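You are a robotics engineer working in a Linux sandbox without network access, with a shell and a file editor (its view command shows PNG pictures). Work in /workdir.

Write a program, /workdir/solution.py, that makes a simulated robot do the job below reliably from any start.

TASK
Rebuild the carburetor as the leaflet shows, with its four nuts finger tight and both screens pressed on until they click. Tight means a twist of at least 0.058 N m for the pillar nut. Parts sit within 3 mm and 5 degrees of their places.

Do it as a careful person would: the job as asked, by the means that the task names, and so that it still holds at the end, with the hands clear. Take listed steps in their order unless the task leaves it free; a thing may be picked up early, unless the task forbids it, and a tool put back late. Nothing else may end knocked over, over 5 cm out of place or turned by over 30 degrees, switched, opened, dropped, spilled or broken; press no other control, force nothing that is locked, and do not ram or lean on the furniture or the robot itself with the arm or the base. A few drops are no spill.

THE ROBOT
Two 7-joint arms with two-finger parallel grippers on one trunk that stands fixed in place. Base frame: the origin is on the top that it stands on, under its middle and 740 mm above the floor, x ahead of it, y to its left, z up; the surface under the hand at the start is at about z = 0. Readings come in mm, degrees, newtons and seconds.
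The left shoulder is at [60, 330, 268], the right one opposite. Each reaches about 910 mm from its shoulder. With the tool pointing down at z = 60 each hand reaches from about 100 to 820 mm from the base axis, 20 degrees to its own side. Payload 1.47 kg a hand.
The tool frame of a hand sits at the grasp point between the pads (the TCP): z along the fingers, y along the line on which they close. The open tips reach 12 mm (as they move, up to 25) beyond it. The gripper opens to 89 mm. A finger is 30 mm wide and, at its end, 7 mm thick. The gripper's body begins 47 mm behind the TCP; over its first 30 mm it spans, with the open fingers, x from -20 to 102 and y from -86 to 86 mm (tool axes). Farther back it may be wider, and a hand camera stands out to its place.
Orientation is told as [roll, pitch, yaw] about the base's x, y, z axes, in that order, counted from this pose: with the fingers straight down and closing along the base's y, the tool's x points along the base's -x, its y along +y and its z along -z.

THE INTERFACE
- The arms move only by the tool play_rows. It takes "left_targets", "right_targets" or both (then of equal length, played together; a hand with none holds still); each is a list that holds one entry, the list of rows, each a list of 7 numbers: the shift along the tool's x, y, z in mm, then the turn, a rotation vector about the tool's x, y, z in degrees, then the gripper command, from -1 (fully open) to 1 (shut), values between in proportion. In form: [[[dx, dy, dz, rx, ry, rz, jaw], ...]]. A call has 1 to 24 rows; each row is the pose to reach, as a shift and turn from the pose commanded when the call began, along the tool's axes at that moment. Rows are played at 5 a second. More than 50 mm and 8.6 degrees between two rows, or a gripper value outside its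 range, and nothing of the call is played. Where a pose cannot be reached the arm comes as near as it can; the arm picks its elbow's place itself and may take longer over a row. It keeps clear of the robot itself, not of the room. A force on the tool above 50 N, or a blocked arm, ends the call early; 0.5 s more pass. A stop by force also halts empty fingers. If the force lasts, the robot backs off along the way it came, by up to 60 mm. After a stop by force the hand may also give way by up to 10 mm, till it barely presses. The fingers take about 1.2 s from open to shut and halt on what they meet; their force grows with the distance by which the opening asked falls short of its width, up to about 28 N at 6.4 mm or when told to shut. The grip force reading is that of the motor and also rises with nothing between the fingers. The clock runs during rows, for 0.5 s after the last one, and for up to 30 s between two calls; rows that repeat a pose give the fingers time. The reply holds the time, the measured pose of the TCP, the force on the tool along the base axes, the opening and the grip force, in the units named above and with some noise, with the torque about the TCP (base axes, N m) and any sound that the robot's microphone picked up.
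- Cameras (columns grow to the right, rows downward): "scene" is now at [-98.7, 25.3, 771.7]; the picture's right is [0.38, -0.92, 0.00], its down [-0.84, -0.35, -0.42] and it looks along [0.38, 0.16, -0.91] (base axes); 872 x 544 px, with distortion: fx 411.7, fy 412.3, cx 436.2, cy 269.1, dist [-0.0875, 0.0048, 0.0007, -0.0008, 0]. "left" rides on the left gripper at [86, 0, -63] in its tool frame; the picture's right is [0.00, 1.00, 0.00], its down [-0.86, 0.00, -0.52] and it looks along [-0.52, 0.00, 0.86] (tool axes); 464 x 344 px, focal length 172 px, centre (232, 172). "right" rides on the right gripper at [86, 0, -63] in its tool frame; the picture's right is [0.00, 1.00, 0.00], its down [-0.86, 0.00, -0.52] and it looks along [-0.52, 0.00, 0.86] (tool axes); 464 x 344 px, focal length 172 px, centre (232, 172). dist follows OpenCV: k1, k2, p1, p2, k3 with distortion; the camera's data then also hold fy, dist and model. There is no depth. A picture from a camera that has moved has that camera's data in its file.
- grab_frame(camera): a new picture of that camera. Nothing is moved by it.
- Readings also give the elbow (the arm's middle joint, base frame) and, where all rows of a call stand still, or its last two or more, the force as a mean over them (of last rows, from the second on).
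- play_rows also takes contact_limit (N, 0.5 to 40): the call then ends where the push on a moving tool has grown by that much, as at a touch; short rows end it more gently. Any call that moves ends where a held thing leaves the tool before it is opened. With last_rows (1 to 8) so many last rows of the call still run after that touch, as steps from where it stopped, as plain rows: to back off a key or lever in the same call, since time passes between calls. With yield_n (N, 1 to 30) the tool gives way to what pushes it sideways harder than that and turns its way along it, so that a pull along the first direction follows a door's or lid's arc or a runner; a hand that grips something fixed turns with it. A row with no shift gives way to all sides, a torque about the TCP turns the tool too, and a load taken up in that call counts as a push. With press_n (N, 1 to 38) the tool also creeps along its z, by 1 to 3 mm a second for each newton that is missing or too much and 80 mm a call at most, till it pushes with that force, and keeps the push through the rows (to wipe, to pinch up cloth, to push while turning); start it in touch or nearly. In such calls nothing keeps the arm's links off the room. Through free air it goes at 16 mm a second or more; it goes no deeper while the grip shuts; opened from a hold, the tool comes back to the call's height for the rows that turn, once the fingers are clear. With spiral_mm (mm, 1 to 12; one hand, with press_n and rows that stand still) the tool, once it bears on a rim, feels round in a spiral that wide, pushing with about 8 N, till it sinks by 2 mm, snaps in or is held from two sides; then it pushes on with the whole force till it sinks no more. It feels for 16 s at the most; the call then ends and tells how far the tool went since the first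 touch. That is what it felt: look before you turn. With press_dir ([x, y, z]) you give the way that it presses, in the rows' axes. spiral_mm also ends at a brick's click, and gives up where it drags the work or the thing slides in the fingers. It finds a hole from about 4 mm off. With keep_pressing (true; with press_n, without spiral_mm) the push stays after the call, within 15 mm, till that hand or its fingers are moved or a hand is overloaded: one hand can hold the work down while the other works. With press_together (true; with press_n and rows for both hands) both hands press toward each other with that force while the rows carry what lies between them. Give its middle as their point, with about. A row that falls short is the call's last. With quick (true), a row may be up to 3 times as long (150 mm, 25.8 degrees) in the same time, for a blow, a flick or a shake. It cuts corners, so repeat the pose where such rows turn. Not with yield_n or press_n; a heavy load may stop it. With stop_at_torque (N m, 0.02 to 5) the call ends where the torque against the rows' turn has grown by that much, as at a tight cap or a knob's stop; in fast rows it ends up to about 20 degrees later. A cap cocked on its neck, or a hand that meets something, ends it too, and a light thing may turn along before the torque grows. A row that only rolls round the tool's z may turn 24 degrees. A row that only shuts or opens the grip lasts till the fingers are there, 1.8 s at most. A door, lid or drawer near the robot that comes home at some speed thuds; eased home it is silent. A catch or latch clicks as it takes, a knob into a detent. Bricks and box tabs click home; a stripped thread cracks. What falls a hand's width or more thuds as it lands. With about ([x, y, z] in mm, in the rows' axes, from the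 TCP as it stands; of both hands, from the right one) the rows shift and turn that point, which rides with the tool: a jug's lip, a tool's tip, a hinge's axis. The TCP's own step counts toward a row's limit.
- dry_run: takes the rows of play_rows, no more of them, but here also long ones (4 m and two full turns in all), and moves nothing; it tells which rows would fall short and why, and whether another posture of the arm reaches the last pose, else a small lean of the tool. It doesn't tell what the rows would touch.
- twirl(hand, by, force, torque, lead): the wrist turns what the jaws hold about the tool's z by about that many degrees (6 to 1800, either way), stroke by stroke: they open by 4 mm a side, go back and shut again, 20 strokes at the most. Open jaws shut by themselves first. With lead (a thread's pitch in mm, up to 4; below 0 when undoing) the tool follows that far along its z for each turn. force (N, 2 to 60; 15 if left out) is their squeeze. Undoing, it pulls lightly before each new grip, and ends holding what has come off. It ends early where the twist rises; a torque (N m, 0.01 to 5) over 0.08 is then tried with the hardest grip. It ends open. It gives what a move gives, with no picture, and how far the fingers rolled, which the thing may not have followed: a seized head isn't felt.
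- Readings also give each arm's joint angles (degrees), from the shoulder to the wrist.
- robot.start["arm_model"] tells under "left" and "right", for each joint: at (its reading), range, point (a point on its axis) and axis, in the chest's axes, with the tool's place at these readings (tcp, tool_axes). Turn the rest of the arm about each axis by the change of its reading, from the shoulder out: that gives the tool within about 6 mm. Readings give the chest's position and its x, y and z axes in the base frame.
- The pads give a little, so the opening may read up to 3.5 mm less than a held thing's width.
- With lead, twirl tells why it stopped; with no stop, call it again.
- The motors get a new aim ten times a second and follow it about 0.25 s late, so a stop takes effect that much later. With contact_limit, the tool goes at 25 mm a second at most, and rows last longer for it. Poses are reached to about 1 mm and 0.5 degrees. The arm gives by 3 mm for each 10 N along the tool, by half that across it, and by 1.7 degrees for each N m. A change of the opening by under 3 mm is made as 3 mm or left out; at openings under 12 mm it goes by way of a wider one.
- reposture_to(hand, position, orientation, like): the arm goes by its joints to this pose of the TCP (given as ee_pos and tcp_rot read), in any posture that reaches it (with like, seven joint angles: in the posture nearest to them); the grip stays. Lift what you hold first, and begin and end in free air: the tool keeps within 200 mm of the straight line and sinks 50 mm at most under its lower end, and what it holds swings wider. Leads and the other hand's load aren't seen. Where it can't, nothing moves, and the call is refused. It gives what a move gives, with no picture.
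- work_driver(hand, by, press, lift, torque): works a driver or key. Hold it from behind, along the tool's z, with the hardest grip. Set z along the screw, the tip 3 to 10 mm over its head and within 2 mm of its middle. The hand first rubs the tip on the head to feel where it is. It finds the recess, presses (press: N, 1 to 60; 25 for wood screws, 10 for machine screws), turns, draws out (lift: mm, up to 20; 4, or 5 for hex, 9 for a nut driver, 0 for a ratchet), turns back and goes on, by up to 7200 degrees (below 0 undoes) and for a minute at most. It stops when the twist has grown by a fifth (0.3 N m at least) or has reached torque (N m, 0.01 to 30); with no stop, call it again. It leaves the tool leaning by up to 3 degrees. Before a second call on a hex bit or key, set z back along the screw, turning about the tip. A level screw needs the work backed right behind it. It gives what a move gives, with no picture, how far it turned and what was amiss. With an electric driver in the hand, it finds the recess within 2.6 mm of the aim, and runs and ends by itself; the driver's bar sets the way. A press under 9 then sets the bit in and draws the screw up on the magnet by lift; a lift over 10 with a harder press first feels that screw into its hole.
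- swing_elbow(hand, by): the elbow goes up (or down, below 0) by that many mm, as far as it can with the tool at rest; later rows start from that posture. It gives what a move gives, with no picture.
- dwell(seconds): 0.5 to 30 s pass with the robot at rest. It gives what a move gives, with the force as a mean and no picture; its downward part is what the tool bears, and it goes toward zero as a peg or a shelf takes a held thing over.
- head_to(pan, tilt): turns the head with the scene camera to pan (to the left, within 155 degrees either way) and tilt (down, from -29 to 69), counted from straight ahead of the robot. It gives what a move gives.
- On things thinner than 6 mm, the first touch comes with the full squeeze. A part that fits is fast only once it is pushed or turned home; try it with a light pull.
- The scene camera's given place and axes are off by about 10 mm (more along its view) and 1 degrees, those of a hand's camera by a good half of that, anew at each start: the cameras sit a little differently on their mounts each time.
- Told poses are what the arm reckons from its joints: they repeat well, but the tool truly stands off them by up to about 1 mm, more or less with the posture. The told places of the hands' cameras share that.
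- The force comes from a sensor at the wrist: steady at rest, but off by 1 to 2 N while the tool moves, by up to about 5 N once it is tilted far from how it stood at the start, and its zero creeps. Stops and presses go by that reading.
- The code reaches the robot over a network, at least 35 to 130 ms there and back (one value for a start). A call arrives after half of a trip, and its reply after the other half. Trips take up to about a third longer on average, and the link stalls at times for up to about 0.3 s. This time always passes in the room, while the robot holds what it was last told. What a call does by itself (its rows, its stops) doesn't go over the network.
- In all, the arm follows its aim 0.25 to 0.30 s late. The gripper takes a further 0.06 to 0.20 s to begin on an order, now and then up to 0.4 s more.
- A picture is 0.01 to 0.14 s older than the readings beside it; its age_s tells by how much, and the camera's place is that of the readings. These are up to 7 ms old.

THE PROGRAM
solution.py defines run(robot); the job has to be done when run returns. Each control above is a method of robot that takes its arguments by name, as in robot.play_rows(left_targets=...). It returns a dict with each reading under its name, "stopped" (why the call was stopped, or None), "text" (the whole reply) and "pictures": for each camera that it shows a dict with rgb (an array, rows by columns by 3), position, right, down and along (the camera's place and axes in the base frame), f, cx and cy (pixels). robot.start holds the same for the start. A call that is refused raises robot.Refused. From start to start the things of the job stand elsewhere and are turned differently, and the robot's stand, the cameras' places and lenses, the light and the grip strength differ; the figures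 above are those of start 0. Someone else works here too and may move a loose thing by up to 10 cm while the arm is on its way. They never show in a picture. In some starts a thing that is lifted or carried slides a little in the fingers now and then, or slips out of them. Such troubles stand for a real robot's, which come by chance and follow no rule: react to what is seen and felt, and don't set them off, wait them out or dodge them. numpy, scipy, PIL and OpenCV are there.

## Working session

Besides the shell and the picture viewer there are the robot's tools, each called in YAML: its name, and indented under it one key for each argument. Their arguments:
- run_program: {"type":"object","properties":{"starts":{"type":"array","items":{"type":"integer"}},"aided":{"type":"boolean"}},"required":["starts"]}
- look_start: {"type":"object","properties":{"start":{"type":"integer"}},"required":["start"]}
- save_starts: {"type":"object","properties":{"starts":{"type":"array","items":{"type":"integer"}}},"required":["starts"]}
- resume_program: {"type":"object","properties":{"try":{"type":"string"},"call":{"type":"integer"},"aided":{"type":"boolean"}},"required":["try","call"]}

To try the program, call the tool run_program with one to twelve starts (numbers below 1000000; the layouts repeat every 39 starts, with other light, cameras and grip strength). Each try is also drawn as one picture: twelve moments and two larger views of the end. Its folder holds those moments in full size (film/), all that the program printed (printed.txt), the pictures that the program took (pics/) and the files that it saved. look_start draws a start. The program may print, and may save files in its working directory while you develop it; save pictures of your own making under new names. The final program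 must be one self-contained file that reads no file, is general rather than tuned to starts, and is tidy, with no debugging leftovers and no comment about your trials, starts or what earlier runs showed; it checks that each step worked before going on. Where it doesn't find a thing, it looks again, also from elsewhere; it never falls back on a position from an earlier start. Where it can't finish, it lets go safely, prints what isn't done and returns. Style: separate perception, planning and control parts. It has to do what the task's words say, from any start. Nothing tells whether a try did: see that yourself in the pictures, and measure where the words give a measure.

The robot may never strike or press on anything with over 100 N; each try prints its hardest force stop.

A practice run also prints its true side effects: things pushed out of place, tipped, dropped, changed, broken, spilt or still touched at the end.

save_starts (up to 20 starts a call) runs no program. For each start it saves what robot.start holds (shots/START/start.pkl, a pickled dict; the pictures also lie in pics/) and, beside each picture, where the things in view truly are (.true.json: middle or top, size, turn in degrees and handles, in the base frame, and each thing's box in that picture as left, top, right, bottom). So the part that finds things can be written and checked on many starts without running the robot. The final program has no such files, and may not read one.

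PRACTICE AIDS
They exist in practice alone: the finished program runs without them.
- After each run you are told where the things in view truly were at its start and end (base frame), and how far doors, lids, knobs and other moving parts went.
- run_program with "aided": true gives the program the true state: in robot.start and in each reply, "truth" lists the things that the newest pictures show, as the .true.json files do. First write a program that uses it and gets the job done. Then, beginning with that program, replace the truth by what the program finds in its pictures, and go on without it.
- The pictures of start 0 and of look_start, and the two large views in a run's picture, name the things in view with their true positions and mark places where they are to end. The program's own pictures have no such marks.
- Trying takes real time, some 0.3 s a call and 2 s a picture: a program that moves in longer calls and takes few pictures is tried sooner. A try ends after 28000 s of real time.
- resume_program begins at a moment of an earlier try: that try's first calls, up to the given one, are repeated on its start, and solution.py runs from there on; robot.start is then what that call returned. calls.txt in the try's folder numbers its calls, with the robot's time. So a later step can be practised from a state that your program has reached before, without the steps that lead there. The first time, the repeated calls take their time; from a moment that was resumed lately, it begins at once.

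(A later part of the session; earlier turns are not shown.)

```bash
cd /workdir/dev; cat p2_hand.py; cat p3_view.py
```

```text
# The hand: its camera's nominal place, and how far the fingertips reach beyond the TCP.
CAMERA_MOUNT = pose_of((86, 0, -63), np.array([[0, 1, 0], [-0.8567, 0, -0.5158], [-0.5158, 0, 0.8567]]).T)
HAND_DOWN = turn(y=180)
FULL_GAP = 88.8


def tip_reach(gap):
    return float(np.interp(gap, (0, 22, 44, 56, 67, 78, FULL_GAP), (24.6, 25.2, 24.1, 22.4, 19.7, 16.3, 12.0)))


def finger_boxes(gap):
    """The fingers and their links in the tool frame."""
    tip, inner = tip_reach(gap), gap / 2
    return [box for side in (1, -1) for box in (
        Box((-15.5, side * (inner - 0.3), tip - 11), (15.5, side * (inner + 8), tip + 0.5)),
        Box((-15.5, side * (inner - 0.3), tip - 44), (15.5, side * (inner + 14), tip - 9)),
        Box((-17, side * (inner + 2), -75), (17, side * (inner + 24), tip - 40)))]


@lru_cache(maxsize=32)
def hand_skin(gap):
    """Points all over the hand and its camera in the tool frame, closest at the fingertips."""
    housing = [Box((-26, -54, -90), (28, 54, -45)), Box((-41, -54, -150), (41, 54, -90)),
               Box((-56, -20, -115), (-26, 20, -78)), Box((62, -20, -94), (106, 20, -46)),
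               Box((30, -12, -125), (82, 12, -86))]
    pitches = [4, 7, 12] * 2 + [13] * len(housing)
    y, z = np.interp(gap, (8, 44, FULL_GAP), (59, 74, 89)), np.interp(gap, (8, 44, FULL_GAP), (-43, -52, -66))
    knuckle = [(gap / 2 + 15, tip_reach(gap) - 36), (y - 8, z + 11), (y, z + 4), (y, z - 10), (54, -90)]
    links = [line((x, side * a[0], a[1]), (x, side * b[0], b[1]), pitch=6)[:, :3]
             for a, b in zip(knuckle, knuckle[1:]) for x in (-16, -5, 5, 16) for side in (1, -1)]
    return np.vstack(links + [box.skin(pitch) for box, pitch in zip(finger_boxes(gap) + housing, pitches)])


def hand_at(x, y, z, yaw):
    """The tool pointing down, with its camera on the side of that heading."""
    return shift(x, y, z) @ turn(z=yaw + 180) @ HAND_DOWN


# ======================================================================================
# Perception
# ======================================================================================

class View:
    """One picture with the pose of its camera, and of the hand that carries it."""

    def __init__(self, picture, camera, tool=None, gap=0.0):
        self.camera, self.tool, self.gap = camera, tool, gap
        self.focal = np.array([picture["f"], picture.get("fy", picture["f"])])
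        self.centre = np.array([picture["cx"], picture["cy"]]) - 0.5
        self.lens = np.array([[self.focal[0], 0, self.centre[0]], [0, self.focal[1], self.centre[1]], [0, 0, 1]])
        rgb = np.ascontiguousarray(picture["rgb"])
        if "dist" in picture:
            rgb = cv2.undistort(rgb, self.lens, np.asarray(picture["dist"], float))
        self.size = np.array(rgb.shape[1::-1])
        self.tone = cv2.GaussianBlur(np.log(rgb.astype(np.float32) + TONE_FLOOR), (0, 0), 0.6)
        self.grain = edge_field(self.tone)
        self.screens = []
        if tool is not None:
            self.screens = [(inverse(tool), box) for box in finger_boxes(gap)]

    @cached_property
    def softened(self):
        """The same view without its finest detail, such as the coils of a spring."""
        view = copy(self)
        view.tone = cv2.GaussianBlur(self.tone, (0, 0), 1.1)
        view.grain = edge_field(view.tone)
        return view

    def pixels(self, in_camera):
        return in_camera[..., :2] / np.maximum(in_camera[..., 2:], 1.0) * self.focal + self.centre

    def project(self, points):
        return self.pixels(carry(inverse(self.camera), points))

    def shows(self, points, border=4):
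        """Which points lie in the picture with nothing known in front of them."""
        uv = self.project(points)
        good = ((uv > border) & (uv < self.size - 1 - border)).all(-1)
        for to_box, box in self.screens:
            good &= ~box.blocks(carry(to_box, self.camera[:3, 3]), carry(to_box, points))
        return good

    def detail(self, points):
        """The pixels a square mm with which level ground at some points shows; 0 where it is hidden or far aside."""
        local, height = carry(inverse(self.camera), points), self.camera[2, 3] - points[..., 2]
        steep = height > 0.55 * np.linalg.norm(local, axis=-1)
        return self.shows(points, 8) * steep * self.focal[0] ** 2 * height / np.maximum(local[..., 2], 10) ** 3

    def outline(self, shape, pose):
        """The visible edge samples of a shape, with their pixels and the normals there."""
        edges = shape.seen_from(carry(inverse(pose), self.camera[:3, 3]))
        edges = edges[self.shows(carry(pose, edges[:, :3]))]
        uv = self.project(carry(pose, edges[:, :3]))
        along = unit(self.project(carry(pose, edges[:, :3] + 0.1 * edges[:, 3:6])) - uv)
        return edges, uv, along[:, ::-1] * [-1, 1]

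    def match(self, shape, pose, reach):
        """For each visible edge sample, the picture's best edge within reach pixels across it."""
        edges, uv, normal = self.outline(shape, pose)
        if not len(edges):
            return np.zeros((0, 3)), np.zeros((0, 2)), np.zeros((0, 2)), np.zeros(0)
        offsets = np.arange(-reach - 0.5, reach + 0.51, 0.25)
        across = uv[:, None] + normal[:, None] * offsets[:, None]
        beside = normal[:, None, ::-1] * [1, -1]
        tone = (self.softened if shape.fuzzy else self).tone
        profile = sum(sample(tone, across + k * beside, cv2.INTER_CUBIC) for k in (-0.8, 0, 0.8)) / 3
        step, offsets = profile[:, 4:] - profile[:, :-4], offsets[2:-2]
        strength = np.sqrt((step ** 2).mean(-1))
        strength[step.mean(-1) * edges[:, 6:] < 0] = 0
        peak = np.zeros_like(strength, bool)
        peak[:, 1:-1] = (strength[:, 1:-1] >= strength[:, :-2]) & (strength[:, 1:-1] > strength[:, 2:])
        best = (peak * strength * np.exp(-(offsets / reach) ** 2)).argmax(1)
        rows = np.flatnonzero(peak[np.arange(len(best)), best])
        left, middle, right = (strength[rows, best[rows] + k] for k in (-1, 0, 1))
        offset = offsets[best[rows]] + 0.125 * (left - right) / (left - 2 * middle + right)
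        weight = middle ** 2 / (middle ** 2 + (2 * FAINT_EDGE) ** 2)
        return edges[rows, :3], uv[rows] + normal[rows] * offset[:, None], normal[rows], weight


TONE_FLOOR = 30.0
FAINT_EDGE = 0.025


def sample(image, uv, how=cv2.INTER_LINEAR):
    """The image's values at a two-dimensional table of pixels."""
    return cv2.remap(image, uv.astype(np.float32), None, how, borderMode=cv2.BORDER_REPLICATE)


def edge_field(tone, faint=FAINT_EDGE):
    """Each pixel's edge direction as a doubled angle, of length near 1 on a clear edge."""
    gx, gy = (cv2.Sobel(tone, cv2.CV_32F, *order, scale=1 / 8) for order in ((1, 0), (0, 1)))
    xx, yy, xy = (gx * gx).mean(-1), (gy * gy).mean(-1), (gx * gy).mean(-1)
    return np.dstack([xx - yy, 2 * xy]) / (xx + yy + faint ** 2)[..., None]


def doubled(normal):
    return np.stack([normal[..., 0] ** 2 - normal[..., 1] ** 2, 2 * normal[..., 0] * normal[..., 1]], -1)


def support(views, shape, pose, shifts=np.zeros((1, 3))):
    """How well the pictures' edges bear out a shape, up to 1, for each of some shifts of its pose."""
    total, count = np.zeros(len(shifts)), 0
    for view in views:
        edges, _, normal = view.outline(shape, pose)
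        if len(edges):
            uv = view.project(carry(pose, edges[:, :3]) + shifts[:, None])
            total += (sample((view.softened if shape.fuzzy else view).grain, uv) * doubled(normal)).sum((1, 2))
            count += len(edges)
    return total / max(count, 0.25 * len(shape.edges) * len(views), 1)


def align(views, shape, placed, spread, reaches, found=None):
    """Fits unknowns with the given spreads to the edges; placed(x, view) gives the poses of camera and shape.

    found may tell for each view where the shape shows in it to begin with.
    """
    spread = np.asarray(spread, float)
    x, free = np.zeros(len(spread)), np.flatnonzero(spread)

    def misses(x):
        parts = []
        for view, (points, uv, normal, _) in zip(views, matches):
            camera, pose = placed(x, view)
            parts.append(((view.pixels(carry(inverse(camera) @ pose, points)) - uv) * normal).sum(1))
        return np.concatenate(parts)

    for reach in reaches:
        found = found or [view.camera @ inverse(placed(x, view)[0]) @ placed(x, view)[1] for view in views]
        matches, found = [view.match(shape, pose, reach) for view, pose in zip(views, found)], None
        weight, miss = np.concatenate([m[3] for m in matches]), misses(x)
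        slope = np.stack([(misses(x + 0.01 * np.eye(len(x))[k]) - miss) / 0.01 for k in free], 1)
        step = np.zeros(len(free))
        for _ in range(6 * bool(len(miss))):
            scale = max(0.45, reach / 4, np.median(np.abs(miss + slope @ step)))
            w = weight / (scale ** 2 + (miss + slope @ step) ** 2) / 4
            normal_matrix = slope.T @ (slope * w[:, None]) + np.diag(spread[free] ** -2.0)
            step = -np.linalg.solve(normal_matrix, slope.T @ (w * miss) + x[free] / spread[free] ** 2)
        x[free] += step
    return x


def refine(views, shape, pose, spread, reaches=(3, 2, 1.5, 1.5)):
    """The pose near the given one that fits the pictures best."""
    return nudged(pose, align(views, shape, lambda x, view: (view.camera, nudged(pose, x)), spread, reaches))


def search(views, shape, pose, reach, pitch=1.0, yaws=(0,)):
    """The best supported pose within a level reach of the given one, and its support."""
    steps = np.arange(-round(reach / pitch), round(reach / pitch) + 1) * pitch
    shifts = np.stack(np.meshgrid(steps, steps, [0.0]), -1).reshape(-1, 3)
    pivot = shift(*carry(pose, shape.bounds.middle))
    turned = [pivot @ turn(z=yaw) @ inverse(pivot) @ pose for yaw in yaws]
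    scores = np.array([support(views, shape, trial, shifts) for trial in turned])
    i, j = np.unravel_index(scores.argmax(), scores.shape)
    return shift(*shifts[j]) @ turned[i], scores[i, j]


class Chart:
    """A grid on a level plane, onto which pictures are laid."""

    def __init__(self, low, high, pitch, size=None):
        self.low, self.pitch = np.array(low, float), pitch
        self.size = size or tuple(5 * int(n / 5 + 1) for n in (np.array(high) - self.low) / pitch)

    def points(self, z=0.0):
        x, y = np.meshgrid(*(self.low[k] + self.pitch * np.arange(self.size[k]) for k in (0, 1)))
        return np.stack([x, y, np.full_like(x, z)], -1)

    def lay(self, view, image, z):
        """An image of that view as it falls on the plane at height z."""
        plane = np.array([[self.pitch, 0, self.low[0]], [0, self.pitch, self.low[1]], [0, 0, z], [0, 0, 1]])
        return cv2.warpPerspective(image, view.lens @ (inverse(view.camera) @ plane)[:3], self.size,
                                   flags=cv2.INTER_LINEAR | cv2.WARP_INVERSE_MAP, borderMode=cv2.BORDER_REPLICATE)

    def response(self, grain, edges, yaw=0.0):
        """The support of level edges, turned by yaw, for their origin at each grid point."""
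        spin = turn(z=yaw)
        cells = np.round(carry(spin, edges[:, :3])[:, :2] / self.pitch).astype(int)
        half = np.abs(cells).max()
        kernel = np.zeros((2 * half + 1, 2 * half + 1, 2), np.float32)
        np.add.at(kernel, (cells[:, 1] + half, cells[:, 0] + half), -doubled(carry(spin, edges[:, 3:6])) / len(edges))
        return sum(cv2.filter2D(grain[..., k], -1, kernel[..., k], borderType=cv2.BORDER_CONSTANT) for k in (0, 1))

    def peaks(self, score, count, spacing):
        """The highest separate maxima, as level places with their cells."""
        score, found = score.copy(), []
        for _ in range(count):
            row, column = np.unravel_index(score.argmax(), score.shape)
            found.append((self.low + self.pitch * np.array([column, row]), (row, column)))
            cv2.circle(score, (int(column), int(row)), round(spacing / self.pitch), -9.0, -1)
        return found


def spot_body(view):
    """The body's most likely pose in one picture, and its support."""
    chart = Chart((50, -500), (750, 900), 2.0)
    grain = edge_field(cv2.GaussianBlur(chart.lay(view, view.tone, DECK), (0, 0), 0.8), 0.04)
    grain *= view.shows(chart.points(DECK))[..., None]
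    yaws = np.arange(-45, 46, 3)
    scores = np.array([chart.response(grain, BODY.edges, yaw) for yaw in yaws])
    (at, cell), = chart.peaks(scores.max(0), 1, 20)
    pose = shift(*at, DECK) @ turn(z=yaws[scores[:, cell[0], cell[1]].argmax()])
    pose = refine([view], BODY, pose, (8, 8, 10, 0, 0, 3), (5, 4, 3, 2, 1.5))
    seen = len(view.outline(BODY, pose)[0]) / len(BODY.edges)
    return pose, support([view], BODY, pose)[0] * min(1.0, seen / 0.7)


def calibrate(views, body):
    """The place of a hand's camera in the tool frame, the body's pose, and how well the two fit the views."""
    def placed(x, view):
        return view.tool @ mount(x), nudged(body, [x[6], x[7], 0, 0, 0, x[8]])

    def mount(x):
        return shift(*x[:3]) @ CAMERA_MOUNT @ turn(*x[3:6])

    found = []
    for view in views:
        starts = [search([view], BODY, raised(body, up), 27, 1.5, (-2, 0, 2)) for up in (-10, 0, 10)]
        found.append(refine([view], BODY, max(starts, key=lambda start: start[1])[0], (4, 4, 8, 1, 1, 2), (4, 3, 2)))
    x = align(views, BODY, placed, (8, 8, 8, 1, 1, 1, 15, 15, 3), (2, 3, 2, 1.5, 1.5), found)
    for view in views:
        view.camera = view.tool @ mount(x)
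    body = placed(x, views[0])[1]
    return mount(x), body, support(views, BODY, body)[0]


def best_views(views, point, count=5):
    detail = np.array([view.detail(np.array([point], float))[0] for view in views])
    return [views[k] for k in np.argsort(-detail)[:count] if detail[k] > 0.2 * detail.max()]


class Overlay:
    """Many views laid over each other on a level plane: what lies at its height adds up, the rest is blurred."""

    def __init__(self, views, chart):
        self.chart, self.patches = chart, []
        self.weight, coarse = np.full(chart.size[::-1], 0.05, np.float32), chart.points(22)[2::5, 2::5]
        for view in views:
            detail = cv2.erode(np.minimum(view.detail(coarse), 1).astype(np.float32), np.ones((3, 3)))
            x, y, width, height = cv2.boundingRect((detail > 0.12).astype(np.uint8))
            if width:
                patch = Chart(chart.low + 5 * chart.pitch * np.array([x, y]), None, chart.pitch, (5 * width, 5 * height))
                weight = np.kron(detail[y:y + height, x:x + width], np.ones((5, 5), np.float32))
                cells = np.s_[5 * y:5 * (y + height), 5 * x:5 * (x + width)]
                self.patches.append((view, patch, cells, weight))
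                self.weight[cells] += weight

    def mean(self, z, measure=lambda grain: grain):
        total = np.zeros((*self.weight.shape, 2), np.float32)
        for view, patch, cells, weight in self.patches:
            total[cells] += measure(edge_field(patch.lay(view, view.tone, z))) * weight[..., None]
        return total / self.weight[..., None]

    def outlines(self, edges, level, yaws, allowed, count):
        """The level poses at which some edges at that height show best."""
        grain = self.mean(level)
        score, turned = np.full(allowed.shape, -1, np.float32), np.zeros(allowed.shape)
        for yaw in yaws:
            response = np.where(allowed, self.chart.response(grain, edges, yaw), -1)
            score, turned = np.maximum(score, response), np.where(response > score, yaw, turned)
        return [shift(*at) @ turn(z=turned[cell]) for at, cell in self.chart.peaks(score, count, 20) if allowed[cell]]

    def standing(self, kind, allowed, count):
        """The poses at which a kind of thing most likely stands."""
        edges = kind.shape.edges[(np.abs(kind.shape.edges[:, 2] - kind.level) < 2) & (kind.shape.edges[:, 5] == 0)]
        reach = np.linalg.norm(edges[:, :2], axis=1).max()
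        yaws = np.arange(0, kind.period, 220 / reach) if kind.period and kind.shape.radius > 30 else (0,)
        return self.outlines(edges, kind.level, yaws, allowed, count)

    def lying(self, shape, rest, allowed, count):
        """The poses at which a shape most likely lies in that resting pose."""
        edges = shape.seen_from(carry(inverse(rest), 500 * UP))
        points, tangents = carry(rest, edges[:, :3]), edges[:, 3:6] @ rest[:3, :3].T
        edges = np.c_[points, unit(tangents * [1, 1, 0])][np.abs(tangents[:, 2]) < 0.6]
        crossed = np.c_[edges[:, :3], np.cross(UP, edges[:, 3:])]
        step = np.r_[shape.lengthwise(rest), 0, 0, 0]
        edges = np.vstack([edges, crossed[::2] + step, crossed[1::2] - step])
        return [pose @ rest for pose in self.outlines(edges, np.median(edges[:, 2]), range(0, 360, 10), allowed, count)]

    def clutter(self, allowed, count, z=22.0):
        """The places, with a measure, where edges run in all directions as they do round a small thing."""
        def crossing(grain):
            size = 4.5 / self.chart.pitch
            strength = cv2.GaussianBlur(np.linalg.norm(grain, axis=-1), (0, 0), size)
            spare = strength - np.linalg.norm(cv2.GaussianBlur(grain, (0, 0), size), axis=-1)
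            return np.sqrt(np.maximum(spare, 0))[..., None]

        score = self.mean(z, crossing)[..., 0] ** 2
        score *= allowed & (score >= cv2.dilate(score, np.ones((5, 5))))
        return [(at, score[cell]) for at, cell in self.chart.peaks(score, count, 14) if score[cell] > 0]


def colour(views, points):
    """The median brightness, warmth (red over blue) and redness (red over green) at some points."""
    tones = np.vstack([sample(view.tone, view.project(points)[None])[0] - view.white for view in views])
    return np.median(np.c_[tones.mean(1), tones[:, 0] - tones[:, 2], tones[:, 0] - tones[:, 1]], axis=0)


def examine(views, shape, pose, reach, yaws):
    """The pose near the given one at which a shape fits the views best, and its support."""
    if reach > 4:
        pose, _ = search(views, shape, pose, reach, 1.5, yaws[::2])
    pose, _ = search(views, shape, pose, 2, 1.0, yaws)
    pose = refine(views, shape, pose, (2, 2, 0.7, 0, 0, 4 * (len(yaws) > 1)), (2, 1.5))
    return pose, support(views, shape, pose)[0]


def trial_yaws(kind):
    """The turns worth trying on a thing's proposed pose."""
    if kind in (COVER, JET_BLOCK, NUT_BLOCK, FLOAT):
        return range(-6, 7, 2)
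    return range(0, kind.period or 1, 4 if kind is TRUMPET else 10)


def has_its_colour(views, kind, pose):
    return kind.colours is None or kind.colours.distance(colour(views, carry(pose, kind.shape.core))) <= 0


def covered(things, points, margin):
    """Which level places lie in or near some things."""
    hit = np.zeros(points.shape[:-1], bool)
    for thing in things:
        near = np.linalg.norm(points[..., :2] - thing.pose[:2, 3], axis=-1) < thing.shape.span + margin
        probes = points[near] * [1, 1, 0] + [0, 0, 5 if thing.upright else thing.middle[2]]
        hit[near] |= (thing.distance(probes) < margin) | (np.linalg.norm(probes - thing.pose[:3, 3], axis=-1) < 18 * (
            thing.kind in LARGE_KINDS))
    return hit


def in_rack(views, known):
    """The emulsion tubes, beside the known ones, that the views show in the holes of their block."""
    fits = []
    for hole in (thing.pose @ shift(*at, RACK_FLOOR) for thing in known if thing.kind is JET_BLOCK for at in RACK_HOLES):
        close = best_views(views, carry(hole, (0, 0, 30)), 6)
        if close and all(apart(hole, thing.pose) > 8 for thing in known):
            fits.append((*examine(close, EMULSION.shape, hole, 2, (0,))[::-1], EMULSION))
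    return choose(fits, 0.2, 14)


def take_stock(views, low, high, is_bench):
    """The things that the views clearly show to stand on the bench between two corners."""
    found, overlay = [], Overlay(views, Chart(low, high, 2.0))
    points = overlay.chart.points()
    free = is_bench(points)
    for kind in LARGE_KINDS:
        fits = []
        for pose in overlay.standing(kind, free, kind.count + 2):
            close = best_views(views, carry(pose, (0, 0, kind.level)), 6)
            if close:
                fits.append((*examine(close, kind.shape, pose, 5, trial_yaws(kind))[::-1], kind))
        chosen = choose(fits, 0.55 if kind in PARTS else 0.45, 30)
        free &= ~covered(chosen, points, 8)
        found += chosen

    found += in_rack(views, found)
    kinds = [kind for kind in SMALL_KINDS if sum(thing.kind is kind for thing in found) < kind.count]
    overlay = Overlay(views, Chart(low, high, 1.25))
    points = overlay.chart.points()
    free = is_bench(points) & ~covered(found, points, 4)
    spots = [pose[:2, 3] for kind in kinds[::-1] for pose in overlay.standing(kind, free, kind.count + 2)]
    spots += [at for at, _ in overlay.clutter(free, 4 + sum(kind.count for kind in kinds))]
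    fits, tried = [], []
    for at in spots:
        close = best_views(views, (*at, 25), 6)
        if close and all(np.linalg.norm(at - other) > 3 for other in tried):
            tried.append(at)
            for kind in kinds:
                pose, score = examine(close, kind.shape, shift(*at), 6, trial_yaws(kind))
                if has_its_colour(close, kind, pose):
                    fits.append((score, pose, kind))
    return found + choose(fits, 0.4, 14)


def choose(fits, least, spacing):
    """The best supported fits that lie apart, as things, and of each kind no more than there are."""
    chosen, taken = [], []
    for score, pose, kind in sorted(fits, key=lambda fit: -fit[0]):
        if score > least and all(apart(pose, other) > spacing for other in taken):
            taken.append(pose)
            if sum(thing.kind is kind for thing in chosen) < kind.count:
                chosen.append(Thing(kind.shape, pose, kind))
    return chosen


def own_support(views, shape, pose):
    """A shape's support, less what it owes to lines that run on past both its ends."""
    here, *beyond = support(views, shape, pose, np.outer((0, 1, -1), shape.lengthwise(pose)))
    return here - max(0.0, min(beyond))


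def has_room(shape, pose, known):
    """Whether a shape can be at a pose without lying inside some known things."""
    core = carry(pose, shape.core)
    return all((thing.distance(core) < -2).mean() < 0.05 for thing in known)


def suspects(views, low, high, is_bench, kind, known):
    """Places between two corners where a part of a kind may stand or lie, best first."""
    overlay = Overlay(views, Chart(low, high, 1.25 if kind in SMALL_KINDS else 2.0))
    points = overlay.chart.points()
    free = is_bench(points) & ~covered(known, points, 2)
    trials = [(kind.shape, pose, trial_yaws(kind)) for pose in overlay.standing(kind, free, 5)]
    for fall in kind.falls:
        shape = kind.shape.fallen
        trials += [(shape, pose, range(-12, 13, 4)) for pose in overlay.lying(shape, shape.resting(*fall), free, 8)]
    fits = []
    for shape, pose, yaws in trials:
        close = best_views(views, carry(pose, shape.bounds.middle), 6)
        if close:
            pose, _ = examine(close, shape, pose, 5, yaws)
            if has_its_colour(close, kind, pose) and has_room(shape, pose, known):
                fits.append((own_support(close, shape, pose), carry(pose, shape.bounds.middle)[:2]))
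    places = []
    for score, at in sorted(fits, key=lambda fit: -fit[0]):
        if score > 0.2 and all(np.linalg.norm(at - other) > 12 for _, other in places):
            places.append((score, at))
    note("  suspects", kind.name, [(round(score, 2), at.round()) for score, at in places[:5]])
    return places


def recognise(views, kind, at, known):
    """The support of a part of a kind whose middle is near a level place, and the part as it most likely rests."""
    fits = []
    for fall in (None, *kind.falls):
        shape = kind.shape.fallen if fall else kind.shape
        rest = shape.resting(*fall) if fall else shift(*-shape.bounds.middle[:2])
        yaws = range(0, 360 if fall else kind.period or 1, 6)
        pose, _ = search(views, shape, shift(*at) @ rest, 7.5, 1.5, yaws)
        pivot = shift(*carry(pose, shape.bounds.middle))
        for flip in (0, 180) if fall else (0,):
            turned = pivot @ turn(z=flip) @ inverse(pivot) @ pose
            fitted, _ = examine(views, shape, turned, 5, range(-6, 7, 2) if len(yaws) > 1 else (0,))
            if has_its_colour(views, kind, fitted) and has_room(shape, fitted, known):
                fits.append((own_support(views, shape, fitted), Thing(shape, fitted, kind)))
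    note("  recognise", kind.name, at, len(views), [(round(s, 2), round(lean(t.pose))) for s, t in fits])
    return max(fits, key=lambda fit: fit[0], default=(0.0, None))


def shows_seated(view, kind, pose):
    """Whether a view from close above shows a part in its seat. The spring lies too deep to be seen."""
    top = carry(pose, [(x, y, kind.level) for x in (-2, 0, 2) for y in (-2, 0, 2)])
    if kind is CHOKE:
        far_wall = top[4] + kind.shape.radius * unit((top[4] - view.camera[:3, 3]) * [1, 1, 0])
        above, below = (colour([view], far_wall + np.outer(depths, UP))[0] for depths in ((4, 7, 10), (-3, -6, -9)))
        return below < above - 0.22
    if kind in (EMULSION, JET):
        return colour([view], top)[0] > -0.95
    if kind is PLUNGER:
        return colour([view], top)[1] > 0.25
    fitted = refine([view], kind.shape, pose, (1, 1, 1.5, 0, 0, 2 * (kind.period > 60)))
    score = support([view], kind.shape, fitted)[0]
    note("  seated", fitted[:3, 3] - pose[:3, 3], wrap(heading(fitted) - heading(pose)), score)
    return kind in (SPRING, NUT) or score > {BOOSTER: 0.48, COVER: 0.5}.get(kind, 0.3)


def find_leaflet(views, body):
    """The pose of the leaflet that leans behind the body. Its paper gives back more blue than the wood round it."""
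    foot, edges = body @ shift(240, 0, 5 - DECK), LEAFLET.edges
    close = {view for y in (-260, -130, 130, 260) for view in best_views(views, carry(foot, (0, y, 0)), 4)}
    shifts, inward = Chart((-36, -120), (30, 120), 3).points().reshape(-1, 3), 3 * np.cross((1, 0, 0), edges[:, 3:6])
    poses = [foot @ turn(z=yaw) @ LEAFLET_LEAN for yaw in np.arange(-6, 6.1, 1)]
    contrast = np.zeros((len(poses), len(shifts)))
    for pose, total in zip(poses, contrast):
        for view in close:
            inner, outer = (view.project(carry(pose, edges[:, :3] + way) + shifts[:, None]) for way in (inward, -inward))
            step = sample(view.tone, inner)[..., 2] - sample(view.tone, outer)[..., 2]
            total += (np.clip(step, -0.3, 0.3) * ((inner > 0) & (inner < view.size)).all(-1)).sum(1)
    i, j = np.unravel_index(contrast.argmax(), contrast.shape)
    return refine(list(close), LEAFLET, shift(*shifts[j]) @ poses[i], (2, 2, 1, 0, 1, 1))


def locate(view, part, reach=6):
    """The pose near its known one at which a close view shows a part, or None."""
    leeway = 28 if part.kind is BOOSTER else 6 * bool(part.kind.period or not part.upright)
    yaws = range(-leeway, leeway + 1, 2)
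    pose, _ = search([view], part.shape, part.pose, reach, 1.0, yaws)
    pose = refine([view], part.shape, pose, (2, 2, 0, 0, 0, 4 * (len(yaws) > 1)), (2, 1.5))
    score = support([view], part.shape, pose)[0]
    note(" seen", pose[:3, 3] - part.pose[:3, 3], wrap(heading(pose) - heading(part.pose)), score)
    return pose if score > (0.22 if part.kind in SMALL_KINDS or not part.upright else 0.4) else None


def locate_in_hand(view, shape, held, turns):
    """The pose in the tool frame at which a view shows a held part, which may have slid, and its support."""
    def placed(x, view):
        return view.camera, view.tool @ shift(*x[:3]) @ pad @ turn(y=x[3]) @ inverse(pad) @ held @ turn(z=x[4])

    pad = shift(z=tip_reach(view.gap) - 6)
    pose = placed(align([view], shape, placed, (1, 0.6, 0.3, 0.3, 2 * turns), (2, 1.5)), view)[1]
    return inverse(view.tool) @ pose, support([view], shape, pose)[0]


def deck_white(views, body):
    """The tone of the body's bare top face, against which a camera's colours are told."""
    return np.median(np.vstack([sample(view.tone, view.project(carry(body, BARE_DECK))[None])[0] for view in views]), 0)
```

```bash
cd /workdir/dev; sed -n 1,330p p4_plan.py
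```

```text
# ======================================================================================
# Planning
# ======================================================================================

def about_z(a):
    c, s, o = np.cos(a), np.sin(a), np.zeros_like(a)
    return np.stack([c, -s, o, s, c, o, o, o, o + 1], -1).reshape(*np.shape(a), 3, 3)


def about_y(a):
    c, s, o = np.cos(a), np.sin(a), np.zeros_like(a)
    return np.stack([c, o, s, o, o + 1, o, -s, o, c], -1).reshape(*np.shape(a), 3, 3)


def strain(margin, ample, least):
    """A cost that is 0 where a margin is ample, 1 where it is least and endless below that."""
    return np.where(margin < least, np.inf, (np.maximum(ample - margin, 0) / (ample - least)) ** 2)


class Chain:
    """The kinematics of a seven-joint arm whose joint axes are upright and level by turns."""

    def __init__(self, model, chest):
        points, axes = np.array(model["point"], float), unit(np.array(model["axis"], float))
        tool = pose_of(model["tcp"], np.array(model["tool_axes"]).T)
        for k in reversed(range(7)):
            undo = shift(*points[k]) @ turn(*(-model["at"][k] * axes[k])) @ shift(*-points[k])
            points[k:], axes[k:], tool = carry(undo, points[k:]), axes[k:] @ undo[:3, :3].T, undo @ tool
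        self.limits, self.signs = np.array(model["range"], float), np.sign(axes.sum(1))
        self.shoulder, self.tool_axes = points[0] + chest, tool[:3, :3]
        self.upper, self.fore, self.hand = points[3] - points[0], points[4] - points[3], tool[:3, 3] - points[4]

    def bones(self, postures):
        """The elbow, the forearm's knee, the wrist and the flange for each posture."""
        q = np.radians(postures * self.signs).T
        upper = about_z(q[0]) @ about_y(q[1]) @ about_z(q[2])
        fore = upper @ about_y(q[3])
        hand = fore @ about_z(q[4]) @ about_y(q[5])
        elbow = self.shoulder + upper @ self.upper
        wrist = elbow + fore @ self.fore
        return elbow, elbow + fore @ (self.fore * [1, 0, 0.3]), wrist, wrist + hand @ (self.hand * [1, 0, 0.2])

    def postures(self, pose):
        """Joint angles that bring the tool to a pose, for many angles of the last joint."""
        last = np.radians(np.arange(-171.0, 172, 3))
        hand = pose[:3, :3] @ self.tool_axes.T @ about_z(-last)
        to_wrist = pose[:3, 3] - hand @ self.hand - self.shoulder
        upper, fore = np.linalg.norm(self.upper), np.linalg.norm(self.fore)
        found = []
        with np.errstate(invalid="ignore", divide="ignore"):
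            bend = np.arccos(((to_wrist ** 2).sum(1) - upper ** 2 - fore ** 2) / (2 * upper * fore))
            bend += np.arctan2(*self.upper[::2]) - np.arctan2(*self.fore[::2])
            way, way_in_fore = unit(to_wrist), unit(self.upper @ about_y(bend) + self.fore)
            hinge = hand[:, :, 1]
            along = (way * hinge).sum(1, keepdims=True)
            first = unit(way - along * hinge)
            cosine = way_in_fore[:, 2:] / np.sqrt(1 - along ** 2)
            for side in (1, -1):
                z = cosine * first + side * np.sqrt(1 - cosine ** 2) * np.cross(hinge, first)
                y = unit(np.cross(z, way)) * np.sign(way_in_fore[:, :1])
                forearm = np.stack([np.cross(y, z), y, z], -1)
                u, w = forearm @ about_y(-bend), np.swapaxes(forearm, 1, 2) @ hand
                s = np.where(u[:, 2, 0] < 0, 1, -1)
                found.append(np.c_[np.arctan2(s * u[:, 1, 2], s * u[:, 0, 2]), s * np.arccos(u[:, 2, 2]),
                                   np.arctan2(s * u[:, 2, 1], -s * u[:, 2, 0]), bend,
                                   np.arctan2(-w[:, 0, 1], w[:, 1, 1]), np.arctan2(-w[:, 2, 0], w[:, 2, 2]), last])
        found = np.degrees(np.vstack(found)) * self.signs
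        return found[((found > self.limits[:, 0]) & (found < self.limits[:, 1])).all(1)]

    def awkwardness(self, postures):
        """A cost for joints near their limits, an outstretched arm and an elbow that hangs sideways."""
        elbow, _, wrist, _ = self.bones(postures)
        margins = np.minimum(postures - self.limits[:, 0], self.limits[:, 1] - postures)
        cost = 2 * strain(margins, np.array([20, 15, 15, 13, 15, 15, 30]), 3.5).sum(1)
        cost += 3 * strain(postures[:, 3], 55, 28) + 3 * strain(-np.abs(postures[:, 4]), -50, -100)
        normal = unit(np.cross(elbow - self.shoulder, wrist - self.shoulder))
        sag = np.degrees(np.arcsin(np.abs(normal[:, 2])))
        return np.where(elbow[:, 2] < self.shoulder[2] + 20, np.inf, cost + 4 * strain(-sag, 0, -45))

    def bearing(self, pose):
        return np.degrees(np.arctan2(*(pose[:2, 3] - self.shoulder[:2])[::-1]))

    def radius(self, pose):
        return np.linalg.norm(pose[:2, 3] - self.shoulder[:2])

    def place(self, radius, bearing, z):
        return np.r_[self.shoulder[:2] + carry(turn(z=bearing), (radius, 0, 0))[:2], z]


WORK_REACH = np.array([300, 410])


class Room:
    """Where things are, and what the arms must keep clear of."""

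    def __init__(self, chains, body):
        pole = [Drum(52, 0, 60), Box((-60, -27, 0), (30, 27, 340)), Box((-160, -35, 300), (10, 35, 850))]
        column = [Drum(64, 0, 15), Drum(54, 0, 200), Drum(62, 200, 330)]
        self.pole = Thing(Shape(pole), np.eye(4))
        self.columns = {chain: Thing(Shape(column), shift(*chain.shoulder[:2])) for chain in chains}
        self.idle_arms = {chain: Thing(Shape([Drum(128, 205, 620)]), shift(*chain.shoulder[:2])) for chain in chains}
        self.body = Thing(BODY_BLOCK, body)
        wall = Box((385, -2000, 0), (500, 2000, 1000))
        next_station = [Box((-90, -1400, 0), (400, -545, 190)), Box((-95, -545, 0), (160, -475, 75)),
                        Box((-95, -475, 0), (160, -422, 40)), Box((160, -545, 0), (215, -442, 190))]
        self.bench = Thing(Shape([wall, *next_station]), raised(body, -DECK))
        self.leaflet = Thing(Shape([Box((0, -300, 0), (60, 300, 320))]), body @ shift(215, 0, -DECK) @ LEAFLET_LEAN)
        self.things = []

    def count(self, kind):
        return sum(thing.kind is kind for thing in self.things)

    def work_area(self):
        """The middle of the place where the parts are laid out."""
        return self.body.pose[:2, 3] + (30, 15)

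    def screens(self):
        """Boxes that hide what lies behind them, each with the way into its frame."""
        corners = [(-50, -72), (90, -72), (90, 72), (-50, 72), (-50, -72)]
        body = [Box((*a, -14), (*b, 0)) for a, b in zip(corners, corners[1:])]
        body += [Box((-50, -72, -16), (90, 72, -14)), Box((-30, -72, -DECK), (80, 72, -16))]
        return [*((inverse(self.body.pose), box) for box in body), (np.eye(4), Box((-40, -25, 0), (28, 25, 330))),
                *((inverse(column.pose), Box((-45, -45, 0), (45, 45, 300))) for column in self.columns.values())]

    def is_bench(self, points):
        """Which level places a loose part may lie on."""
        places = points * [1, 1, 0] + [0, 0, 10]
        local, behind = carry(inverse(self.body.pose), places), carry(LEAFLET_LEAN @ inverse(self.leaflet.pose), places)
        free = (local[..., 1] > -405) & (local[..., 0] < 360) & (points[..., 0] > 15)
        free &= (np.abs(local[..., 0] - 15) > 66) | (np.abs(local[..., 1]) > 86)
        free &= (behind[..., 0] < 0) | (np.abs(behind[..., 1]) > 208)
        for thing in [self.pole, *self.columns.values()]:
            free &= thing.distance(places) > 6
        return free

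    def bench_cells(self, middle, reach):
        """Places spread over the bench within a reach, or two, of a middle, at the height of a small part."""
        cells = Chart(middle - reach, middle + reach, 25).points(25).reshape(-1, 3)
        return cells[self.is_bench(cells) & (np.abs(cells[:, :2] - middle) <= reach).all(1)]

    def robot_itself(self, chain):
        return [self.pole, *self.columns.values(), *(idle for c, idle in self.idle_arms.items() if c is not chain)]

    def hand_cost(self, chain, poses, skin, ample=14.0, least=0.3, leave_out=()):
        """For each pose of a hand with that skin, a cost for the things that it comes near."""
        points = carry(poses, skin)
        cost = np.where(points[..., 2].min(1) < max(least, 0.6), np.inf, 0.0)
        itself = self.robot_itself(chain)
        for thing in [*itself, self.body, self.bench, self.leaflet, *self.things]:
            near = (thing.distance(poses[:, :3, 3]) < 165 + ample) & (cost < np.inf)
            if near.any() and thing not in leave_out:
                local = carry(inverse(thing.pose), points[near])
                near_points = np.linalg.norm(local, axis=-1) < thing.shape.span + ample + 8
                room = np.full(near_points.shape, np.inf)
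                for solid in thing.shape.solids:
                    room[near_points] = solid.distance(local[near_points])
                    cost[near] += 3 * strain(room.min(1) - 8 * (thing in itself), ample, least)
        return cost

    def cramped(self, chain, poses, skin):
        """Which poses leave the hand too little room for moving fast."""
        return self.hand_cost(chain, np.asarray(poses), skin, 15, 14) == np.inf

    def arm_cost(self, chain, postures, pose):
        """For each posture, a cost for what the arm's links come near, its own shoulder included."""
        bones = np.array(chain.bones(postures))
        points = np.concatenate([bones[:-1] + share * np.diff(bones, axis=0) for share in (0.25, 0.5, 0.75, 1)])
        others = [thing for thing in self.robot_itself(chain) if thing is not self.columns[chain]]
        room = np.min([thing.distance(points) for thing in [*others, self.body, self.bench, self.leaflet]], axis=(0, 1))
        room = np.minimum(room, points[..., 2].min(0) - 25)
        housing = chain.shoulder + about_z(np.radians(postures[:, 0] * chain.signs[0])) @ [0, 78 * chain.signs[0], 0]
        balls = [(bones[2], 50), (bones[3], 42), (carry(pose, (0, 0, -110)), 55), (carry(pose, (80, 0, -80)), 30)]
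        own = [self.columns[chain].distance(middle) - radius for middle, radius in balls[:2]]
        own += [np.linalg.norm(middle - housing, axis=1) - 52 - radius for middle, radius in balls]
        return 3 * strain(room, 110, 55) + 3 * strain(np.min(own, axis=0), 35, 2)

    def best_posture(self, chain, pose):
        """The best posture for a pose and its cost, which is endless if there is none."""
        postures = chain.postures(pose)
        cost = chain.awkwardness(postures)
        postures, cost = postures[cost < np.inf], cost[cost < np.inf]
        if not len(postures):
            return None, np.inf
        cost += self.arm_cost(chain, postures, pose)
        return postures[cost.argmin()], cost.min()


def effort(a, b, pitch, angle):
    """How many steps of that length or angle lead from one pose to another."""
    return max(np.linalg.norm(b[:3, 3] - a[:3, 3]) / pitch, np.linalg.norm(rotation_vector(b @ inverse(a))) / angle)


TALLEST_PART = 52.0


def plan_way(room, chain, start, posture, goal, goal_posture, skin, low=False):
    """Poses that swing round the arm's foot to a goal and rise where something is in the way.

    The hand turns the way that its last joint allows. A low way stays near the bench for as long as it can.
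    """
    sweep = wrap(chain.bearing(goal) - chain.bearing(start))
    swing = sweep - chain.signs[6] * ((0 if goal_posture is None else goal_posture[6]) - posture[6])
    swing += wrap(heading(goal) - heading(start) - swing)
    unswung, radii, heights = turn(z=-swing) @ goal, (chain.radius(start), chain.radius(goal)), (start[2, 3], goal[2, 3])
    best = np.inf, None

    def height(share):
        from_top = share if heights[0] > heights[1] else 1 - share
        return min(heights) + (not low) * np.ptp(heights) * (1 - from_top ** 2)

    for detour, bulge in enumerate((0, 70, -70, 140, -140)):
        if best[0] <= 2 + detour:
            break
        length = np.hypot(abs(radii[1] - radii[0]) + 2 * abs(bulge), np.radians(sweep) * max(radii))
        shares = np.linspace(0, 1, 2 + int(max(length / 22, abs(swing) / 15, effort(start, unswung, np.inf, 12))))
        way = np.array([pose_of(
            chain.place(np.interp(s, (0, 1), radii) + bulge * np.sin(np.pi * s), chain.bearing(start) + s * sweep, height(s)),
            (turn(z=s * swing) @ between(start, unswung, s))[:3, :3]) for s in shares])
        way[:, 2, 3] += np.maximum(TALLEST_PART + 6 - carry(way, skin)[..., 2].min(1), 0)
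        blocked = np.arange(len(way))
        while len(blocked) and way[:, 2, 3].max() < 400:
            blocked = blocked[room.cramped(chain, way[blocked], skin)]
            way[blocked, 2, 3] += 18
        ticks = np.arange(len(way))
        way[:, 2, 3] = (way[:, 2, 3] - 35 * np.maximum(np.abs(ticks - ticks[:, None]) - 1, 0)).max(1)
        cost = max(min(room.best_posture(chain, pose)[1], 30) for pose in way[::2])
        cost += 50 * len(blocked) + detour + max(way[:, 2, 3].max() - max(*heights, 220), 0) / 40
        best = min(best, (cost, way), key=lambda pair: pair[0])
    return [*best[1], goal]


def thinned(way, count):
    return [way[k] for k in np.unique(np.linspace(0, len(way) - 1, count).round().astype(int))]


LOOKING_GAP = 30.0


def viewpoint(room, chain, pose):
    """The posture in which the hand can look from a pose, or None."""
    posture, cost = room.best_posture(chain, pose)
    return posture if cost < 2 and room.hand_cost(chain, pose[None], hand_skin(LOOKING_GAP), 40, 16)[0] < np.inf else None


def plan_calibration(room, chain):
    """Poses, with their postures, that show the body to a hand's camera from well apart."""
    middle, stops = room.body.pose @ shift(20), []
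    for swing, along, aside, height in ((-120, -30, 0, 72), (-60, -10, 50, 95), (0, -40, -50, 80),
                                        (60, 10, -20, 110), (120, -35, 45, 75)):
        pose = hand_at(*middle[:2, 3], DECK + height, chain.bearing(middle) + swing) @ shift(along, aside)
        for outward in (0, 20, -20, 40, -40):
            moved = nudged(pose, np.r_[outward * unit(middle[:2, 3] - chain.shoulder[:2]), 0, 0, 0, 0])
            posture = viewpoint(room, chain, moved)
            if posture is not None:
                stops.append((moved, posture))
                break
    return stops


def plan_survey(room, chains, view, cells, need, height=185.0, most=28):
    """For each arm, poses and postures that together show the cells with the needed pixels a square mm."""
    if not len(cells):
        return {chain: [] for chain in chains}
    low, high = cells.min(0) - 60, cells.max(0) + 61
    places = [(x, y) for x in np.arange(max(low[0], 140), max(high[0], 141), 60) for y in np.arange(low[1], high[1], 60)]
    poses = [hand_at(x, y, height, yaw) for x, y in places for yaw in range(0, 360, 45)]
    walls = [room.body, room.pole, *room.columns.values()]
    gains = np.zeros((len(poses), len(cells)), np.float32)
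    for pose, gain in zip(poses, gains):
        camera = pose @ CAMERA_MOUNT
        points, way = carry(inverse(camera), cells), unit(camera[:3, 3] - cells)
        uv = view.pixels(points)
        seen = np.flatnonzero(((uv > 25) & (uv < view.size - 25)).all(1) & (way[:, 2] > 0.66))
        rays = (cells[seen] + way[seen] * np.array([15, 40, 70, 100, 130, 170])[:, None, None]).reshape(-1, 3)
        seen = seen[np.min([wall.distance(rays) for wall in walls], axis=0).reshape(6, -1).min(0) > 3]
        gain[seen] = np.minimum(view.focal[0] ** 2 * (camera[2, 3] - cells[seen, 2]) / points[seen, 2] ** 3, need / 2.2)
    need, tours, worth = np.full(len(cells), need, np.float32), {chain: [] for chain in chains}, None
    while sum(map(len, tours.values())) < most:
        if worth is None:
            worth = np.minimum(gains, need).sum(1)
        k = worth.argmax()
        if worth[k] < max(0.3, 0.004 * len(cells)):
            break
        for chain in sorted(chains, key=lambda c: np.linalg.norm(poses[k][:2, 3] - c.shoulder[:2])):
            posture = viewpoint(room, chain, poses[k])
            if posture is not None and abs(posture[6]) < 140:
                tours[chain].append((poses[k], posture))
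                need, worth = np.maximum(need - gains[k], 0), None
                break
        gains[k] = 0
        if worth is not None:
            worth[k] = 0
    return tours


def in_short_order(stops, pose, posture):
    """The stops in an order that wastes little travel."""
    def length(order):
        way = [(pose, posture), *order]
        return sum(max(apart(a, b) / ROW_SHIFT, abs(p[6] - q[6]) / ROW_TURN) for (a, p), (b, q) in zip(way, way[1:]))

    while True:
        turned = [stops[:i] + stops[i:j][::-1] + stops[j:] for j in range(len(stops) + 1) for i in range(j - 1)]
        best = min(turned, key=length, default=stops)
        if length(best) > length(stops) - 0.1:
            return stops
        stops = best


@dataclass(frozen=True)
class Hold:
    """How a kind of part is held. Heights count from its foot."""
    width: float          # between the pads
    zone: tuple           # the heights between which the pads can bear on it
    tips: float           # the height of the fingertips when it is held from above
    yaws: tuple = tuple(range(0, 360, 15))
    floor: float = 0.0    # the fingertips must stay above this
    along: float = 0.0
    squeeze: float = 99.0
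    narrowest: float = 0.0  # the least width, where it depends on how the part lies
    spare: float = 13.0   # how much wider the fingers open to get round it

    @property
    def open_gap(self):
        return self.width + self.spare

    def fits(self, gap):
        return (self.narrowest or self.width) - 5.5 < gap < self.width + 2.5
```

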